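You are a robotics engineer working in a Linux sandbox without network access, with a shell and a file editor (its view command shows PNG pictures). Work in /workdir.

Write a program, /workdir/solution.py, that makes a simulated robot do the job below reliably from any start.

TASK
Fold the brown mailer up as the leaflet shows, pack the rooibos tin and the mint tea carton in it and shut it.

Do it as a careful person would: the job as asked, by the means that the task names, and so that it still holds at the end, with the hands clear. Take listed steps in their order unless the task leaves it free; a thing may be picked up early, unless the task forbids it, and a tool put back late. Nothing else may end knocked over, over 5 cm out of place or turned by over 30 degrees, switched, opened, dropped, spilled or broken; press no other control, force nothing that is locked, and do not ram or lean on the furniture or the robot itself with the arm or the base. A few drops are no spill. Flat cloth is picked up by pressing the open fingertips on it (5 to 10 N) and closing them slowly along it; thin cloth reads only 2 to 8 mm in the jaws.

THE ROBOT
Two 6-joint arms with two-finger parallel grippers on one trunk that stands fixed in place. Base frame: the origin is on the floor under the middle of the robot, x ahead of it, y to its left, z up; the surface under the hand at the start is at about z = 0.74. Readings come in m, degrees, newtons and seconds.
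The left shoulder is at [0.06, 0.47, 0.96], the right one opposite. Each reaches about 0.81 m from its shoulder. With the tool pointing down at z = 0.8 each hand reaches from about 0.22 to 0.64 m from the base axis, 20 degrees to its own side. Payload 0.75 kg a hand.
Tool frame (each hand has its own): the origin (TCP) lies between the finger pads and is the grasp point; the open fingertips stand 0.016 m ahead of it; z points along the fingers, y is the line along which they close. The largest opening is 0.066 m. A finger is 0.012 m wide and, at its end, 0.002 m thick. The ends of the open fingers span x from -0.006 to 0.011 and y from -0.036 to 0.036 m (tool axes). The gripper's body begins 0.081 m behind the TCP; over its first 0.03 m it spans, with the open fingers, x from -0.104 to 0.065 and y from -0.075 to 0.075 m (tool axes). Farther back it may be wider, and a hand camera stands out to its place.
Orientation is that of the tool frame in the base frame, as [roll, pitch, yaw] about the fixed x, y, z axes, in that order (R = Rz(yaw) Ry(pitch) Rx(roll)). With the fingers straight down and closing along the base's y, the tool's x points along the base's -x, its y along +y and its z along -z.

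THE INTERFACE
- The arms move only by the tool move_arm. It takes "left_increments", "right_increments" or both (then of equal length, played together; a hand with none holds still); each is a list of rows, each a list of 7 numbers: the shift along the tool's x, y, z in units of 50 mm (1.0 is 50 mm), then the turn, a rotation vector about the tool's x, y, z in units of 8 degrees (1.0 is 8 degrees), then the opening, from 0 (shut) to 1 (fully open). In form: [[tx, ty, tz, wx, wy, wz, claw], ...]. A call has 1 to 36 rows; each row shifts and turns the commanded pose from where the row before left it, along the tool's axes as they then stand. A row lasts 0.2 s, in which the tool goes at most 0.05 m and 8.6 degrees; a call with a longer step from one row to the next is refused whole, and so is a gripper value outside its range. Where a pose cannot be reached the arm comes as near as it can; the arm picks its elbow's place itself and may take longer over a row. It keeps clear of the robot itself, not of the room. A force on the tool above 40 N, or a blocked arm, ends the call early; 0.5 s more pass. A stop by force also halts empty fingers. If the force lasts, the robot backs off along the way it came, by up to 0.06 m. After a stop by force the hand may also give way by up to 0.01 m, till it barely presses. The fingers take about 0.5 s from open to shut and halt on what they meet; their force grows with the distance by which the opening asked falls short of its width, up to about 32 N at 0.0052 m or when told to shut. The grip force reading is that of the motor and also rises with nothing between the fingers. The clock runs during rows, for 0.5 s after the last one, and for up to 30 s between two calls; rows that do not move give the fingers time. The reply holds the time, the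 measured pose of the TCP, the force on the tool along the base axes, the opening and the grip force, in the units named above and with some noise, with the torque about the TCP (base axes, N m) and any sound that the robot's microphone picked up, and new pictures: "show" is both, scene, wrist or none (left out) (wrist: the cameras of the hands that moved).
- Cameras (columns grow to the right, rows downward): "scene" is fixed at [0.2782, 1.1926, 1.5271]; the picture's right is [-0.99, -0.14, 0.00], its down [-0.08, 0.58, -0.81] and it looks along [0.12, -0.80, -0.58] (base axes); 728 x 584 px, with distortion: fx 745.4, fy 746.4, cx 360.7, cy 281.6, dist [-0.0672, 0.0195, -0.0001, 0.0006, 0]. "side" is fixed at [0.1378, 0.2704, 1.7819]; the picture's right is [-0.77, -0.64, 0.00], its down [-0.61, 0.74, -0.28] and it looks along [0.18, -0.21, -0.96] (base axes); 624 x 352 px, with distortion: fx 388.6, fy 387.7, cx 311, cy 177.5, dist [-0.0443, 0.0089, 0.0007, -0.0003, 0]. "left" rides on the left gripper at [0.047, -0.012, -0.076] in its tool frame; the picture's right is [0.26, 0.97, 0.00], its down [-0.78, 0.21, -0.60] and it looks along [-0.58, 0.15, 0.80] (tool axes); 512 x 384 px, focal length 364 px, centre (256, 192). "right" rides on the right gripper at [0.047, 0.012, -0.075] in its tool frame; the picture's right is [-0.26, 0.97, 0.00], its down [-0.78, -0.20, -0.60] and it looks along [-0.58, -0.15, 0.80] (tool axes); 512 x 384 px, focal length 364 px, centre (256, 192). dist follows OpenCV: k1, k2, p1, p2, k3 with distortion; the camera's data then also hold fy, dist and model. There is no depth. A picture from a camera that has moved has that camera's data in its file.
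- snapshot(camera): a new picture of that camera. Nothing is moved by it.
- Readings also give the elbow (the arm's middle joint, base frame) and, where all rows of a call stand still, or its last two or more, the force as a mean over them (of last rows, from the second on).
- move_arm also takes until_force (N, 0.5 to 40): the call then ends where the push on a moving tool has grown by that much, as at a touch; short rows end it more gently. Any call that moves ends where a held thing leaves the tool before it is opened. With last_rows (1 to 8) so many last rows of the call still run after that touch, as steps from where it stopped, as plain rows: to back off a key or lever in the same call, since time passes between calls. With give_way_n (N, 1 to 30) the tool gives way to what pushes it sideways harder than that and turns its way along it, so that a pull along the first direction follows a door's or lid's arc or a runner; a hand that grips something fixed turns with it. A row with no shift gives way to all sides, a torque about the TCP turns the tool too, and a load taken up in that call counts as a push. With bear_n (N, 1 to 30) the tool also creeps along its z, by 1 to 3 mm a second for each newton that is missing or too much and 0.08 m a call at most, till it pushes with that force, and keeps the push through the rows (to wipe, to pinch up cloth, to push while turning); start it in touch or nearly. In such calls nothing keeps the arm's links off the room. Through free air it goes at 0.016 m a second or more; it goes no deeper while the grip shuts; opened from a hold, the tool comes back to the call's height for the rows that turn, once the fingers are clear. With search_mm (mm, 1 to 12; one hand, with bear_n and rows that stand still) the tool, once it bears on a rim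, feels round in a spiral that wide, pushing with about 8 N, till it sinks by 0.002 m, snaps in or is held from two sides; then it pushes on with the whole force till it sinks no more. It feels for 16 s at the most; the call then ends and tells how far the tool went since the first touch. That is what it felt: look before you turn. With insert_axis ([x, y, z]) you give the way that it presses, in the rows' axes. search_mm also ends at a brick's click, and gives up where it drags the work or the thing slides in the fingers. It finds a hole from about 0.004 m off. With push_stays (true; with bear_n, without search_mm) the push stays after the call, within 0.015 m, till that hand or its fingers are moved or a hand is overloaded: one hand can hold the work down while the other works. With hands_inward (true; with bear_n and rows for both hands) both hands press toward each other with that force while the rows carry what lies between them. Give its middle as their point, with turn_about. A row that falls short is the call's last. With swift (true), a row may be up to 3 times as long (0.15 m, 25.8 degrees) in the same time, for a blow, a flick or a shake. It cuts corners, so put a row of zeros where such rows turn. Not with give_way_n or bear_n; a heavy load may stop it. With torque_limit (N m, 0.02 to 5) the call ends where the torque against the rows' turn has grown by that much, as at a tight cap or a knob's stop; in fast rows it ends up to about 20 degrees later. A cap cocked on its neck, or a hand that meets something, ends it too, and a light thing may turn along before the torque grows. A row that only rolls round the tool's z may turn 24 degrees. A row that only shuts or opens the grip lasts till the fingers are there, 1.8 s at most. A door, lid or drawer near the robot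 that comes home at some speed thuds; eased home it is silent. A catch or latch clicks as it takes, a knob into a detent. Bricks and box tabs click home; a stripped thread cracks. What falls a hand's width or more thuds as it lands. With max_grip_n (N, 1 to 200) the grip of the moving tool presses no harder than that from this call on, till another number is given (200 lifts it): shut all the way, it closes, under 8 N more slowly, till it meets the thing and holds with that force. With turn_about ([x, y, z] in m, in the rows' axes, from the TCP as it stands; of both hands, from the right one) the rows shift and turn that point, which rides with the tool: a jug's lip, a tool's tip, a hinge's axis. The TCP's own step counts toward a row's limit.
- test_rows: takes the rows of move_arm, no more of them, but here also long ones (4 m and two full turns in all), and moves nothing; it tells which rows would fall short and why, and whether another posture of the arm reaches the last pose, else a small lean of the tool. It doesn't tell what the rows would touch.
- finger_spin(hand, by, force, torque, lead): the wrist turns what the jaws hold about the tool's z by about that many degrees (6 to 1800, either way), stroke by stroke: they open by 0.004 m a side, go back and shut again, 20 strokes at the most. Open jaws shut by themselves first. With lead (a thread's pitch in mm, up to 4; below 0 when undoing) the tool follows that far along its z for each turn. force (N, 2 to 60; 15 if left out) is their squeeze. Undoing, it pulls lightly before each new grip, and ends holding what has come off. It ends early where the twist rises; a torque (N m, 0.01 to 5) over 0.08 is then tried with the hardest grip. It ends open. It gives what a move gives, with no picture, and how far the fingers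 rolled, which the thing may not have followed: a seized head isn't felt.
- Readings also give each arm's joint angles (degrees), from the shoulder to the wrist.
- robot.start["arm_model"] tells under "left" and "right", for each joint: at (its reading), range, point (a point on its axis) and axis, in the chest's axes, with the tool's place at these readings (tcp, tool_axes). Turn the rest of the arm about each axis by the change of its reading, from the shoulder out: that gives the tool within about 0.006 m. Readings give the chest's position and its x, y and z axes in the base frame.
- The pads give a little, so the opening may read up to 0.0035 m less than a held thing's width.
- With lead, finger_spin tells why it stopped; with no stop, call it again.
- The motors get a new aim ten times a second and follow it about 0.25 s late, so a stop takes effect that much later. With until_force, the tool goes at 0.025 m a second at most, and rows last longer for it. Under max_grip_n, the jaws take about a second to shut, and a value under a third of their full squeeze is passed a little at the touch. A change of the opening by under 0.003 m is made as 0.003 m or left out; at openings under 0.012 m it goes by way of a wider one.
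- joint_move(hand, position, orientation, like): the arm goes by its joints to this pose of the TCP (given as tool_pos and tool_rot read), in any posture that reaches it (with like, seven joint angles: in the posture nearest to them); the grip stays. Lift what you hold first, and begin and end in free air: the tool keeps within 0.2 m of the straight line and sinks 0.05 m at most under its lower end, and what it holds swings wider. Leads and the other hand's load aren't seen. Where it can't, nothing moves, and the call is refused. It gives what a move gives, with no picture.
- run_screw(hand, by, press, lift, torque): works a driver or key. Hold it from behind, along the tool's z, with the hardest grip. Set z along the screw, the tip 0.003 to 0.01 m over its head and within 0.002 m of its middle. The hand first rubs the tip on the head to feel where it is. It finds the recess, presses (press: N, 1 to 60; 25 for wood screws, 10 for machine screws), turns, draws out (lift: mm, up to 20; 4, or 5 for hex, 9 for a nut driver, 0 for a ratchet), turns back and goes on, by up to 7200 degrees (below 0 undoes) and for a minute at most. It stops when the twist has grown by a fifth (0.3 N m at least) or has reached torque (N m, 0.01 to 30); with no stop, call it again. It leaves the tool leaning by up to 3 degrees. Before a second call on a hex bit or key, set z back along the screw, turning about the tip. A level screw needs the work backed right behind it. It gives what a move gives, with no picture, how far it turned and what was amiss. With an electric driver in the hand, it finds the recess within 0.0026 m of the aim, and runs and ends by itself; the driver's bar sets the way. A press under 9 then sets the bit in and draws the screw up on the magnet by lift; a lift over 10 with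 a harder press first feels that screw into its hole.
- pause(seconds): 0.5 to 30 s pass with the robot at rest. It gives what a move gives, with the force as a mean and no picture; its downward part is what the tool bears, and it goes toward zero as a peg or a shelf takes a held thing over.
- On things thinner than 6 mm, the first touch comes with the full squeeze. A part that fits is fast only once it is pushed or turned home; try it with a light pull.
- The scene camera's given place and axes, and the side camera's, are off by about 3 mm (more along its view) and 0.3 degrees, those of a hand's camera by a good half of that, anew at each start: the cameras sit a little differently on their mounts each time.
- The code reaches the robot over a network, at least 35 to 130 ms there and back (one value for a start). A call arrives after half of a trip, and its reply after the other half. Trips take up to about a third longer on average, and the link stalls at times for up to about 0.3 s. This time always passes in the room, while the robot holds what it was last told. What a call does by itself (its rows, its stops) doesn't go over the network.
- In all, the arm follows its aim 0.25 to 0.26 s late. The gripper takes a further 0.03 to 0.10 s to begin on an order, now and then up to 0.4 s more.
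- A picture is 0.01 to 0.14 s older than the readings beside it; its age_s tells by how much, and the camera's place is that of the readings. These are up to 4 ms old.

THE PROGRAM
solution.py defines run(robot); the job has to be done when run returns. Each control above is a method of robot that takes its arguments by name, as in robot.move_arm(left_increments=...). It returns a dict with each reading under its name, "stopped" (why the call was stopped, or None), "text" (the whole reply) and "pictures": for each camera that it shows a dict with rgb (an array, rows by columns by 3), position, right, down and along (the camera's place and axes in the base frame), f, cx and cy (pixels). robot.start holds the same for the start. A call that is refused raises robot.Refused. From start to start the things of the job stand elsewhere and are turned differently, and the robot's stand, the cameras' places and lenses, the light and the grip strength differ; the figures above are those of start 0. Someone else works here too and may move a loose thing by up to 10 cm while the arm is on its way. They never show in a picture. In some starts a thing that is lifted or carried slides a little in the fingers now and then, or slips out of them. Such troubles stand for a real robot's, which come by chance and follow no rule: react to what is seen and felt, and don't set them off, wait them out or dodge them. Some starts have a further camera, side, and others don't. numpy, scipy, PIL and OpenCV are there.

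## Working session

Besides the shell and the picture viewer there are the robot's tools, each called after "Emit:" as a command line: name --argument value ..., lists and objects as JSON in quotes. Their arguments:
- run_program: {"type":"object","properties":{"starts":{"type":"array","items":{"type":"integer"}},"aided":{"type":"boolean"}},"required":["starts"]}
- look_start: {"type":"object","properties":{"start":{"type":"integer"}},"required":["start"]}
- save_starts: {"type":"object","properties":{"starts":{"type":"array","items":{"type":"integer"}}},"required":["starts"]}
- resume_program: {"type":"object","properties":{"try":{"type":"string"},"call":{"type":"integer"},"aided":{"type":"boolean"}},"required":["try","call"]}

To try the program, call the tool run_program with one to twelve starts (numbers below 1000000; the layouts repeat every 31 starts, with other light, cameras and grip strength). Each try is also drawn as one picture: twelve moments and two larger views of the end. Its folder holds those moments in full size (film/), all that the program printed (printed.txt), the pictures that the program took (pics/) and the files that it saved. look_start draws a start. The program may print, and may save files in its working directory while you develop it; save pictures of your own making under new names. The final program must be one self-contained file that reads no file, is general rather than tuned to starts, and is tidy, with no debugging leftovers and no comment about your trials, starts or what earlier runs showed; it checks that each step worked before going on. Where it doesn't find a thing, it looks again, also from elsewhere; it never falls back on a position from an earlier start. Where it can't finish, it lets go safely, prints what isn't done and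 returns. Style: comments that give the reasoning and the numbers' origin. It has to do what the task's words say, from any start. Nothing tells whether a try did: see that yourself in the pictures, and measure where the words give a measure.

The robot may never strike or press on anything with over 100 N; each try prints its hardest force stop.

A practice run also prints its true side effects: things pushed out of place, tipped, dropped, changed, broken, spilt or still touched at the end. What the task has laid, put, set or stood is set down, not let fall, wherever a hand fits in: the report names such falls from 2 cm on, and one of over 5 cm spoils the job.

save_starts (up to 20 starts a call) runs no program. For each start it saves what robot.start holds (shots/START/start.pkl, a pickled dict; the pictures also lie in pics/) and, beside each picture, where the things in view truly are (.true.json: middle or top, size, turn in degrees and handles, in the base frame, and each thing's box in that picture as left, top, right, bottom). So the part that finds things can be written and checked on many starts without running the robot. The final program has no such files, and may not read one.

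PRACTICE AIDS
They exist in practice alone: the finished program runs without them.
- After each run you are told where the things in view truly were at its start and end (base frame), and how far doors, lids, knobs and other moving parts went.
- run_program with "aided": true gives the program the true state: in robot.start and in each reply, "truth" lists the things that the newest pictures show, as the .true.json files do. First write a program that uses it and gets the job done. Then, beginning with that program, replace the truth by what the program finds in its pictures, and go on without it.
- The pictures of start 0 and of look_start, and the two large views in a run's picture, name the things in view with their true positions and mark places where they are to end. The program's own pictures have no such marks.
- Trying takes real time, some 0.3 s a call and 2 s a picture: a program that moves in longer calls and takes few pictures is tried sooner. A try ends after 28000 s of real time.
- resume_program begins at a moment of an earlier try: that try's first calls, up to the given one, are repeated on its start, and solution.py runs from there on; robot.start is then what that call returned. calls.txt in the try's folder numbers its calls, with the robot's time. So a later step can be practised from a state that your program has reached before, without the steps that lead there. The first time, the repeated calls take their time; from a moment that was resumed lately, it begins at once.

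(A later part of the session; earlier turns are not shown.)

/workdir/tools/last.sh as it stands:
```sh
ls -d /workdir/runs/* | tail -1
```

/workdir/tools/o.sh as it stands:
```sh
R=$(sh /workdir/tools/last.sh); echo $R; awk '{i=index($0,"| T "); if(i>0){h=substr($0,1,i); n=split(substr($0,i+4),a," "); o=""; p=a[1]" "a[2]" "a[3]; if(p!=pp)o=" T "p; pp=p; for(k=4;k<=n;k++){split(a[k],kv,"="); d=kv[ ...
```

Emit:
resume_program --try "044_start18" --call 32 --aided true

```text
start 18: the program ran to its end; ended at 339 s after 69 calls; force stops 0; side effects: mailer is still touched; mailer right side is still touched; mailer right inner is still touched; picture: runs/046_start18/film.png
truly, at the start (base frame, m): brown mailer middle [0.304, -0.007, 0.741], turned -88.0 degrees; rooibos tin middle [0.378, 0.31, 0.749], turned -57.0 degrees; brown mailer inside top [0.308, -0.006, 0.743], turned -88.0 degrees; mint tea carton middle [0.396, -0.294, 0.749], turned 32.0 degrees; brown mailer right back ear middle [0.396, -0.123, 0.741], turned to 0.0 degrees (shut 90.0, open 0.0); brown mailer right wall top middle [0.311, -0.171, 0.741], turned to 0.0 degrees (shut 90.0, open 0.0); brown mailer right inner wall middle [0.312, -0.206, 0.741], turned to 0.0 degrees (shut 90.0, open 0.0); brown mailer right outer wall middle [0.31, -0.137, 0.741], turned to -0.0 degrees (shut 90.0, open 0.0); brown mailer right lid wing middle [0.483, -0.11, 0.741], turned to 0.0 degrees (shut 90.0, open 0.0); brown mailer right front ear middle [0.223, -0.13, 0.741], turned to -0.0 degrees (shut 90.0, open 0.0); brown mailer left inner wall middle [0.296, 0.192, 0.741], turned to 0.0 degrees (shut 90.0, open 0.0); brown mailer back wall middle [0.392, -0.003, 0.741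], turned to -0.0 degrees (shut 90.0, open 0.0); brown mailer left wall top middle [0.298, 0.158, 0.741], turned to 0.0 degrees (shut 90.0, open 0.0); brown mailer left back ear middle [0.386, 0.117, 0.741], turned to 0.0 degrees (shut 90.0, open 0.0); brown mailer left outer wall middle [0.299, 0.123, 0.741], turned to -0.0 degrees (shut 90.0, open 0.0); brown mailer lid middle [0.479, 0.0, 0.741], turned to -0.0 degrees (shut 90.0, open 0.0)
truly, at the end (base frame, m): brown mailer middle [0.408, -0.002, 0.741], turned -90.0 degrees; rooibos tin middle [0.378, 0.31, 0.749], turned -57.0 degrees; brown mailer inside top [0.412, -0.002, 0.743], turned -90.0 degrees; mint tea carton middle [0.393, -0.282, 0.749], turned 33.0 degrees; brown mailer right back ear middle [0.442, -0.097, 0.773], turned to 89.9 degrees (shut 90.0, open 0.0); brown mailer right inner wall middle [0.408, -0.094, 0.777], turned to 120.5 degrees (shut 90.0, open 0.0); brown mailer right outer wall middle [0.408, -0.1, 0.773], turned to 90.4 degrees (shut 90.0, open 0.0); brown mailer right wall top middle [0.408, -0.097, 0.806], turned to 59.0 degrees (shut 90.0, open 0.0); brown mailer left back ear middle [0.442, 0.089, 0.773], turned to 98.6 degrees (shut 90.0, open 0.0); brown mailer back wall middle [0.467, -0.002, 0.773], turned to 86.0 degrees (shut 90.0, open 0.0); brown mailer left outer wall middle [0.408, 0.128, 0.742], turned to 0.2 degrees (shut 90.0, open 0.0); brown mailer right lid wing middle [0.474, -0.112, 0.86], turned to -0.1 degrees (shut 90.0, open 0.0); brown mailer front wall middle [0.321, -0.002, 0.744], turned to 3.8 degrees (shut 90.0, open 0.0); brown mailer left front ear middle [0.322, 0.118, 0.744], turned to 0.8 degrees (shut 90.0, open 0.0); brown mailer right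 front ear middle [0.322, -0.122, 0.743], turned to -0.0 degrees (shut 90.0, open 0.0); brown mailer left wall top middle [0.408, 0.163, 0.742], turned to -0.0 degrees (shut 90.0, open 0.0)
truly, parts that move: brown mailer right back ear turns from 90 (shut) to 0 (open) degrees: 0 at the start, -16.8 to 172 on the way, 89.9 at the end; brown mailer right wall top turns from 90 (shut) to 0 (open) degrees: 0 at the start, -0.9 to 59 on the way, 59 at the end; brown mailer right inner wall turns from 90 (shut) to 0 (open) degrees: 0 at the start, -0.1 to 131.8 on the way, 120.5 at the end; brown mailer right outer wall turns from 90 (shut) to 0 (open) degrees: -0 at the start, -0 to 90.9 on the way, 90.4 at the end; brown mailer right lid wing turns from 90 (shut) to 0 (open) degrees: 0 at the start, -0.1 to 0.2 on the way, -0.1 at the end; brown mailer right front ear turns from 90 (shut) to 0 (open) degrees: -0 at the start, -0 to -0 on the way, -0 at the end; brown mailer left inner wall turns from 90 (shut) to 0 (open) degrees: 0 at the start, 0 to 0 on the way, -0 at the end; brown mailer back wall turns from 90 (shut) to 0 (open) degrees: -0 at the start, -0 to 88.8 on the way, 86 at the end
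```

```bash
cd /workdir && sh tools/o.sh 130 170
```

```text
/workdir/runs/046_start18
#33 over r -20 1 51 e 2 -2 2 F -4 -11 1 w66 | T 305 -15 -3 back=89 bearL=-17 bearR=-17
#34 press r -22 1 19 e 0 -2 -1 F 1 1 17 w66 |
#35 drag r 114 25 18 e 2 0 -1 F -15 -12 12 w66 | 
#36 over r 17 -43 60 e 1 -1 2 F -8 -10 1 w66 | T 435 4 -1 back=82 wingL=3
#37 over l -92 73 71 e 2 0 1 F -6 9 1 w66 |
    look [(90, 108)] [433.4  -0.1  -0.5]
    est back=89 lid=-3 wingL=4
#38 press r 27 -44 18 e 2 -2 1 F 13 16 21 w66 | T 434 3 -1
#39 feel l -87 73 20 e -3 0 -1 F -21 17 12 w66 | T 434 2 -1
    edge at [ 1.2  1.2 -1.1]
#40 pry l -52 77 67 e 11 4 -2 F -4 5 2 w66 | T 438 1 -2 front=4
#41 free l -95 73 70 e 3 0 1 F 6 -10 -4 w66 |
#42 under l -107 69 37 e 3 -1 2 F 0 0 -5 w12 | T 437 1 -2
#43 a92 l -62 81 63 e 9 7 0 F 0 -2 3 w12 |
#44 a124 l -43 83 45 e 0 8 -13 F -4 5 5 w12 |
#45 a150 l -33 81 25 e -6 7 -18 F -5 4 5 w12 | T 437 0 -2
#46 wait l -32 81 25 e -5 6 -18 F -3 4 4 w12 |
#47 wait l -32 80 24 e -5 6 -19 F -2 2 4 w12 |
#48 wait l -31 81 24 e -5 6 -19 F -1 1 2 w12 |
#49 back l -78 73 62 e 3 0 0 F -3 8 3 w12 |
#50 up l -94 112 141 e 2 0 0 F 3 -6 -3 w12 |
#51 lift r 29 -44 93 e 4 -2 0 F 1 1 -5 w66 |
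#52 watch l 1 249 119 e 1 -1 -1 F -2 0 2 w66 | #52 watch r 0 -251 120 e 0 -1 0 F 10 4 -3 w66 |
    look [(235, 480), (192, 450)] [436.   -1.8  -2.3]
    est front=77 back=81 lid=-3 wingL=4
#53 come r -13 -20 52 e 2 0 3 F 3 2 3 w66 | back=80
#54 press r -15 -20 18 e 0 0 -1 F 8 12 18 w66 |
#55 drag r -42 -23 19 e -2 -4 0 F 14 10 8 w66 | 
#56 off l 25 249 121 e 0 -1 1 F 10 -2 -3 w66 | #56 off r -11 -20 42 e 4 0 2 F 1 3 -6 w66 | T 409 -2 0
    look [(14, 75), (143, 376)] [410.   0.   0.]
    est front=77 back=81 lid=-3 wingL=4
#57 press r -15 -22 18 e 0 -2 -1 F 6 8 27 w66 |
    lever 0.45
#58 level r -15 -23 19 e 0 -2 -1 F 10 14 12 w66 | 
    lever -0.1
#59 over l -114 178 61 e 1 0 -1 F 2 -1 4 w50 | T 408 -2 0
#60 behind l -109 146 27 e 2 -1 0 F -5 4 5 w50 | T 408 -3 0
#61 sweep l -55 137 31 e 2 0 -1 F -5 2 4 w50 |
#62 sweep l -43 91 49 e 1 0 -1 F -5 5 5 w50 |
#63 pinch l -57 92 50 e 0 0 0 F 3 -2 -6 w0 |
#64 out l -60 174 60 e 1 -1 0 F 5 -4 -8 w60 |
#65 over l 114 197 63 e 1 -1 0 F -10 2 3 w60 |
#66 behind l 112 145 28 e 2 -2 0 F -9 5 6 w50 |
#67 sweep l 59 139 32 e 3 0 0 F 8 -2 -7 w50 | bearL=38
#68 sweep l 46 93 46 e 2 -1 -1 F -7 5 6 w50 | bearL=108
#69 pinch l 57 93 47 e 0 -2 0 F -12 5 7 w3 | T 409 -4 -1 back=87 bearL=172
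#70 out l 59 176 58 e 1 -1 0 F 6 -1 -7 w60 | bearL=99
#71 watch l 2 248 120 e 2 -2 0 F 9 -3 -3 w66 |
#72 leave r 0 -251 120 e 0 -1 0 F 10 4 -4 w66 |
#73 watch l 0 249 120 e 0 -1 0 F 6 -3 -4 w66 | #73 watch r 0 -251 120 e 0 -1 0 F 9 3 -4 w66 |
    look [(197, 360), (215, 396)] [407.8  -5.6  -1. ]
    est front=86 back=88 lid=-3 fearL=105 bearL=95 wingL=4
#74 come l -13 20 50 e 2 0 1 F 2 -2 4 w66 |
#75 press l -14 20 18 e 1 0 -2 F 6 -6 26 w66 |
    lever -0.24
#76 over r -111 -179 62 e 0 -1 -1 F 2 0 4 w50 |
#77 behind r -107 -147 28 e 2 0 0 F -4 -4 5 w50 |
#78 sweep r -54 -138 31 e 2 -1 -1 F -6 -3 4 w50 |
#79 sweep r -43 -93 49 e 1 -1 0 F -5 -5 5 w50 |
#80 pinch r -57 -93 49 e 1 -2 -1 F 6 3 -8 w0 |
#81 out r -55 -176 59 e -1 -1 0 F 6 4 -8 w60 |
#82 over r 111 -198 63 e 1 -1 0 F -10 -1 3 w60 |
#83 behind r 109 -147 29 e 1 0 1 F -8 -4 4 w50 |
#84 sweep r 56 -140 30 e 1 -2 -1 F 11 2 -8 w50 | bearR=42
#85 sweep r 45 -95 47 e 1 -1 1 F -7 -6 6 w50 | back=81 bearR=110
#86 pinch r 57 -95 48 e 0 0 1 F -9 -3 6 w5 | back=86 bearR=172
#87 out r 52 -178 58 e 0 0 -1 F 8 3 -7 w60 | bearR=98
#88 watch r -1 -251 120 e -1 -1 0 F 10 3 -4 w66 |
#89 lift l -13 18 41 e 2 -2 1 F -1 1 -4 w66 |
#90 shift l -5 46 40 e 3 0 1 F 9 -11 -4 w0 |
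#91 press l -7 48 18 e 1 2 -1 F 12 -12 24 w0 |
#92 over r -13 -203 52 e 2 0 1 F -7 -5 4 w66 | T 408 -4 -1
    look [(40, 52)] [405.3  -4.1  -0.3]
    est front=86 back=84 lid=-3 fearL=104 bearL=95 wingL=4 fearR=97 bearR=98
#93 feel r -15 -197 20 e 0 -3 -1 F -7 -14 10 w66 |
    edge at [-0.8 -1.2 -0.5]
#94 pry r -15 -161 80 e 0 5 3 F 0 -2 -4 w66 | T 408 -3 0 innerR=17
#95 free r -14 -201 77 e 1 -1 0 F 9 6 -5 w66 |
    look [(49, 70)] [405.4  -5.    0.1]
    est front=86 back=84 lid=-3 fearL=104 bearL=95 wingL=4 fearR=97 bearR=98 topR=3 innerR=13
#96 under r 34 -238 22 e 4 -6 3 F -8 -10 9 w0 | T 408 -2 0
#97 roll4 r 24 -114 115 e 3 -1 3 F -6 -6 3 w24 | innerR=36 outerR=73 topR=10
#98 roll6 r 23 -84 77 e 3 -2 3 F 2 0 5 w56 | bearR=100 innerR=77 outerR=91 topR=15
   CLOSE roll8: hands 4
#99 roll8 r 21 -83 47 e 3 2 5 F -4 -6 6 w33 | bearR=89 innerR=132 outerR=89 topR=11
   CLOSE roll10: hands 6
#100 roll10 r 21 -90 43 e 3 5 8 F -1 1 6 w10 | innerR=125 topR=51
#101 pinch r 20 -91 42 e 3 4 7 F 6 6 6 w9 | innerR=120 topR=59
```

```bash
cd /workdir; ls; ls dev tools
```

```text
dev
pics
runs
shots
solution.py
start0
tmp
tools
dev:
base.py
card.py
ctl.py
devrun.py
e1.py
e10.py
e11.py
e12.py
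e13.py
e14.py
e15.py
e16.py
e17.py
e18.py
e19.py
e2.py
e20.py
e21.py
e22.py
e23.py
e24.py
e25.py
e3.py
e4.py
e5.py
e6.py
e7.py
e8.py
e9.py
kin.py
mv.py
sight.py
steps.py

tools:
clr.py
dry.py
env.py
geo.py
last.sh
mk.py
mont.py
o.sh
pics.py
plot.py
```

```bash
cd /workdir; cat dev/steps.py
```

```text
def PAD(w=.066,k=1): return np.array([.003,k*w/2,.0164])
def cs(a): return np.cos(np.radians(a)),np.sin(np.radians(a))
def card(**deg): return fold(np.radians([deg.get(n,deg.get(n[:-1],0)) for n in FLAPS]))
def level(az): return np.array([*cs(az),0])
SHOW='both'
class Hand:
    """One arm, spoken to in the box's frame as if it were the left one."""
    def __init__(s,b,h): s.b,s.h,s.a=b,h,b.arm[h]; s.S='L' if h=='left' else 'R'
    def world(s,T): return s.b.W.box()@sided(s.h,T)
    def box(s,T): return sided(s.h,inv(s.b.W.box())@T)
    def vec(s,F): return np.asarray(F,float)*[1,sign(s.h),1]@s.b.W.box()[:3,:3].T
    @property
    def now(s): return s.box(s.a.now)
    @property
    def aim(s): return s.box(s.a.aim)
    def line(s,Ts,w=None,push=None,**kw):
        return s.a.line([s.world(T) for T in (Ts if isinstance(Ts,list) else [Ts])],None if w is None else w/.066,push=None if push is None else s.vec(push),**kw)
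    def swing(s,T,w=None,**kw): return s.a.swing(s.world(T),None if w is None else w/.066,**kw)
    def stay(s,n=1,w=None,after=None): return s.a.stay(n,None if w is None else w/.066,after)
    def run(s,rows,tag='',**kw): return s.b.run(**{s.h:rows},tag=tag,**{'show':SHOW,**kw})
def press(H,T,force=20):
    H.run(H.line(T,push=-force*Z,after=H.line([shifted(T,Z*.006),T],v=.01)),'press')
def let_go(H,*Ts):
    H.run(H.line(list(Ts),after=H.line(H.aim,push=NONE)),'let go')
def pry_pose(edge,out,k,z,gap=.005,lean=8): return at(np.r_[edge,z]+level(out)*gap,tilt(out+180,lean,out-90*k),PAD(.066,k))
def pry(H,edge,out,k,r,top=45,force=7,lean=8):
    o=level(out); T=pry_pose(edge,out,k,0,-.004,lean)
    rows=H.line([pry_pose(edge,out,k,z,.006,lean) for z in (.006,0)],.066,push=[NONE,-4*Z],v=.006)
    H.run(H.stay(2,after=H.line(T,push=-4*Z-o*force,v=.003,after=H.stay(1,after=rows))),'feel')
    d=(apply(H.now,PAD(.066,k))-np.r_[edge,0]); print('    edge at',(d*1e3).round(1)); T=pry_pose(edge,out,k,0,d@o-.001,lean)
    rows=H.line(T,push=-Z-o*force)
    for a in np.r_[1,4,np.arange(9,top+1,6)]:
        c,s=cs(a); rows=H.line(shifted(T,o*r*(c-1)+Z*r*s),push=-force*(o*c+Z*s)+1.5*(Z*c-o*s),after=rows)
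    H.run(H.stay(10,after=rows),'pry')
    H.run(H.line([shifted(H.aim,o*.012),shifted(H.aim,o*.035)],push=NONE),'free')
def lid_grip(a,u,y,gam,eps,w,off=0):
    M=card(back=a)['lid']; (cg,sg),(ce,se)=cs(gam),cs(eps); n=M[:3,2]
    return at(apply(M,[.0565+u,y,-THICK/2-off]),frame(-(ce*(cg*M[:3,1]+sg*M[:3,0])+se*n),y=n*ce-se*M[:3,1]),PAD(w,-1))
WATCH=pose([0,.25,.12],tilt(-90,25,-90))
def watch(b,L,R,sigma=None,**deg):
    b.run(left=L.stay(2,after=L.swing(WATCH,.066)),right=R.stay(2,after=R.swing(WATCH,.066)),tag='watch',show='both'); see(b,**deg)
def see(b,loose=.006,**deg):
    b.W.loosen(loose,loose*400); b.W.expect(8,**deg); b.look(SIDES)
    print('    est',' '.join(f'{n}={b.W.angle(n):.0f}' for n in FLAPS if abs(b.W.angle(n))>1.5))
def drag(H,T,to,force=12):
    """Press the card with both open fingertips at T and slide it until the box lies at the pose to."""
    b=H.b; press(H,T,force); A=H.world(T); D=to@inv(b.W.box()); E=D@A; way=unit(E[:3,3]-A[:3,3])
    b.run(**{H.h:H.a.line(E,push=force*(.4*way-Z),v=.012,turn=3)},tag='drag')
    b.W.x[b.W.BOX]=*to[:2,3],np.arctan2(to[1,0],to[0,0])
SWEEP=np.array([(72,-28,20,40),(41,-26,15,40),(43,-3,15,40),(41,13,16,40),(32,27,19,37),(18,37,28,30),(2,40,36,24),(-14,38,37,23)])
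def ear_poses(b,wall):
    k=1 if wall=='back' else -1; lean=lambda dy:1/np.tan(np.radians(np.interp(dy,[18,41],[89,b.W.angle(wall)])))
    return lambda dy,n,z,slope,w=50:at(np.array([k*(56.5+z*lean(dy)-n+w/2),95+dy,z])/1e3,tilt(-90,90-(slope if k>0 else 40),-90),TIP)
def fold_ear(H,wall):
    b=H.b; P=ear_poses(b,wall); dy,n,z,slope=SWEEP[-1]
    H.run(H.line([P(*p) for p in SWEEP[:2]],.05,v=.015),'behind')
    H.run(H.line([P(*p) for p in SWEEP[2:5]],v=.006),'sweep')
    H.run(H.line([P(*p) for p in SWEEP[5:]],v=.006),'sweep')
    rows=None
    for t in np.linspace(1,0,8)[1:]: rows=H.line(P(dy,n*t,z,slope,50*t),.05*t,after=rows)
    H.run(H.stay(15,after=rows),'pinch')
    H.run(H.line([P(10,36,z,slope,60),P(70,36,z+10,slope+8,60)],v=.015,after=H.line(P(dy,36,z,slope,60),.06,v=.002)),'out')
HOLD=at([-.012,.02,.003],tilt(0,0,180),TIP)
def hold(H,T,force=24):
    press(H,T,force)
    for _ in range(2):
        m=H.a.now[:3,0]@H.a.moment; print('    lever',round(m,2))
        if abs(m)<.4: break
        H.b.run(**{H.h:H.a.stay(1,after=H.a.line(H.a.aim@pose(TIP,rv(X,m/.8))@pose(-TIP)))},tag='level')
def up(T,z=.05,y=0,x=0): return shifted(T,np.array([x,y,z]))
ROLL=np.array([(0,20,45,0,-100,0),(15,33,45,0,-100,0),(30,43,45,0,-105,0),(48,52,36,3,-130,0),(68,62,25,9,-160,24),(84,76,20,17,-180,56),(90,95,18,27,-180,56),(91,120,15,35,-180,48),(91,145,10,38,-180,33),(91,165,6,38,-180,19),(91,180,3,38,-180,8.4)])
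def roll_pose(a,psi,lean,pitch,yaw,w,x=.03):
    M=card(outer=a,top=psi/3,inner=psi*2/3)['innerL']; c,s=cs(max(a+psi,65)); off=np.interp(a+psi,[100,185,230],[.0052,.003,.0016])
    p=apply(M,[x,.2286,0])+np.array([0,off*s-.017*c,-off*c-.017*s]); R=rv(X,-lean)@tilt(0,pitch,yaw)
    return at(p,R,PAD(w/1e3,-np.sign(R[1,1])))
ROLL_HOLD=at([-.005,.042,.003],tilt(-90,14,180),TIP)
def leave(H): H.run(H.swing(WATCH,.066,after=H.line([H.aim,up(H.aim,.075),up(H.aim,.1,.1)],push=NONE)),'leave')
def lift(H,z=.02): H.run(H.line([H.aim,up(H.aim,z)],push=NONE),'lift')
def come(H,T,w): H.run(H.line(up(T,.03),after=H.line(up(T,.085),after=H.swing(up(T,.1,.1),w))),'come')
def ears(H):
    b=H.b; P=ear_poses(b,'front'); H.run(H.swing(up(P(*SWEEP[0]),.03),.05),'over'); fold_ear(H,'front')
    P=ear_poses(b,'back'); H.run(H.line([up(P(*SWEEP[0]),.03,.02)]),'over'); fold_ear(H,'back')
    H.run(H.swing(WATCH,.066),'watch')
def bend(a):
    N=.42*np.radians(.45*a)/.084; c,s=cs(a); P=min(12,N*s/max(-c,1e-3))
    return N*np.array([-s,0,c])-P*np.array([c,0,s])
def back_wall(L,R):
    b=L.b; edge=(.186,.1413); T=at([.17,.03,.003],tilt(-90,12,90),TIP)
    b.run(**{L.h:L.swing(pry_pose(edge,90,1,.03),.066),R.h:R.swing(up(T),0)},show='both',tag='over')
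    press(R,T)
    pry(L,edge,90,1,.0543,52)
    Hd=at([-.01,0,.003],tilt(0,0,180),TIP); T=lid_grip(0,.095,.165,0,35,.066,-.008)
    b.run(**{L.h:L.swing(up(T,.08,.03,-.02),after=L.line(up(L.aim,.05,.04,-.04))),R.h:R.swing(up(Hd,.04),.066,after=R.line([R.aim,up(R.aim,.06,.02,-.02)],push=NONE))},tag='turn',show='both')
    see(b,**{'wing'+L.S:28}); press(R,Hd)
    L.run(L.line([T],v=.015),'behind')
    L.run(L.line([lid_grip(0,.09,.125,0,35,.066,-.005),lid_grip(0,.086,.102,0,35,.066,-.005)],v=.008),'under')
    K=np.array([(0,.086,.102,0,35,.066),(15,.084,.087,15,33,.066),(30,.084,.08,22,24,.05),(45,.084,.079,25,14,.03),(60,.084,.079,25,6,.016),(80,.084,.079,25,0,.014)])
    P=lambda a:[np.interp(a,K[:,0],K[:,i]) for i in range(6)]
    for a0,a1 in ((3,30),(33,80)):
        rows=None
        for a in np.arange(a0,a1+1,3): rows=L.line(lid_grip(*P(a)),P(a)[5],after=rows,v=.008,push=card(back=a)['back'][:3,2]*np.interp(a,[0,20,40,80],[0,1.8,1.8,3.5]))
        L.run(rows,f'a{a1}')
    G=lambda a,w=THICK,y=.079:lid_grip(a,.084,y,25+3*max(a-110,0)/36,np.interp(a,[110,130,146],[0,-8,-18]),w)
    L.run(L.line(G(84,.014),push=bend(84)*X),'up'); L.run(L.stay(2,0,after=L.line(G(84),0)),'grasp')
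    L.run(L.line(G(86),push=bend(86)),'down')
    R.run(R.swing(WATCH,after=R.line([R.aim,up(R.aim,.03),up(R.aim,.08,.22,-.01)],push=NONE)),'leave')
    for A in ((90,95,100,105,110),(115,120,125,130),(134,138,142,145,147)):
        L.run(L.line([G(a) for a in A],push=[bend(a) for a in A]),f'a{A[-1]}')
    for _ in range(3): L.run(L.stay(30),'wait')
    A=np.arange(140,89,-10); L.run(L.line([G(a) for a in A],push=[bend(a)*max(.3,(a-88)/58) for a in A]),'back')
    L.run(L.stay(2,.04,after=L.line(L.aim,push=NONE)),'open')
    L.run(L.line(L.aim@pose([0,0,-.08])),'out')
    b.run(**{L.h:L.swing(WATCH,.066),R.h:R.stay(1)},tag='watch',show='both'); see(b,**{'back':85,'wing'+L.S:3,'lid':0})
def front_wall(L,R):
    b=L.b; Hd=at([.034,.042,.003],tilt(0,20,180),TIP); mid=at([-.022,0,.003],tilt(0,0,-90),TIP)
    R.run(R.line(up(mid,.03),after=R.line(up(mid,.08,.12),v=.04)),'over')
    drag(R,mid,pose([.44,0,TABLE]))
    edge=(-.119,.07)
    R.run(R.line([R.aim,up(mid,.08,.08,-.06),up(Hd,.08,.04,-.05),up(Hd,.04,0,-.01)],push=NONE,turn=7.5),'over'); L.run(L.line(pry_pose(edge,180,1,.05),after=L.swing(up(pry_pose(edge,180,1,.08),0,.12))),'over'); see(b)
    press(R,Hd,21)
    pry(L,edge,180,1,.0625,55,7.5)
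    P=front_pose
    def F(a): c,s=cs(a); N=.42*np.radians(max(.45*a,15))/.048; return N*np.array([s,0,c])+np.interp(a,[70,125,150],[0,.7,.5])*N*np.array([c,0,-s])
    L.run(L.line([P(12,.066),P(14,.052),P(28)],v=.012,after=L.swing(up(P(12,.066),.06,.03),.012,after=L.line(up(L.aim,.03,.03)))),'under')
    for A in ((36,44,52,60,68,76,84,92),(100,108,116,124),(130,136,142,146,150)): L.run(L.line([P(a) for a in A],push=[F(a) for a in A]),f'a{A[-1]}')
    for _ in range(3): L.run(L.stay(30),'wait')
    A=(140,128,116,104,92,80); L.run(L.line([P(a) for a in A],push=[F(a)*max(0,a-90)/62 for a in A]),'back')
    L.run(L.line([up(L.aim,.02,0,-.015),up(L.aim,.08,.04,-.015)]),'up'); lift(R,.075)
    watch(b,L,R,front=86,back=None)
def against(p,n,R,w):
    """The pose in which the fingertips' end just touches, at p, a face with the normal n."""
    m=n@R; return at(p+n*(.0048*abs(m[0])+(w/2+.0033)*abs(m[1])),R,TIP)
def front_pose(a,r=.048):
    lean=np.interp(a,[40,110],[0,25]); M=card(front=a)['front']; R=rv(X,-lean)@tilt(0,np.interp(a,[30,90],[35,42]),-lean)
    if a<30: return at(apply(M,[-.0565-r,.07,-THICK/2]),R,[-.0017,0,.0164])
    return against(apply(M,[-.0565-r,.07,-THICK/2]),-M[:3,2],R,.012)
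def all_ears(L,R):
    b=L.b; come(R,HOLD,.066); drag(R,HOLD,pose([.41,0,TABLE]),15)
    b.run(**{R.h:R.line([R.aim,up(R.aim,.02)],push=NONE),L.h:L.stay(1)},tag='off',show='both'); see(b); hold(R,HOLD)
    ears(L); leave(R); watch(b,L,R,fearL=98,bearL=98,front=None,back=None); come(L,HOLD,.066); hold(L,HOLD)
    ears(R); b.W.expect(3,fearR=98,bearR=98,back=84)
    lift(L); L.run(L.line(up(ROLL_HOLD,.02),0),'shift'); press(L,ROLL_HOLD,22)
def roll(H):
    b=H.b; edge=(-.012,.2286); H.run(H.swing(pry_pose(edge,90,-1,.03),.066),'over'); see(H.b)
    pry(H,edge,90,-1,.067,57); see(H.b,.002,**{'inner'+H.S:14,'top'+H.S:5})
    T=roll_pose(*ROLL[0]); H.run(H.line([up(T,.004,.025),up(T,0,.008),T],v=.008,after=H.swing(up(T,.05,.04),0)),'under')
    for i,j in ((0,4),(4,6),(6,8),(8,10)):
        rows=None
        for t in np.arange(i,j,.25)+.25:
            k=[np.interp(t,np.arange(len(ROLL)),c) for c in ROLL.T]; rows=H.line(roll_pose(*k),k[5]/1e3 if t!=9.75 else .012,after=rows,v=.008)
        H.run(rows,f'roll{j}')
    H.run(H.stay(10),'pinch')
```

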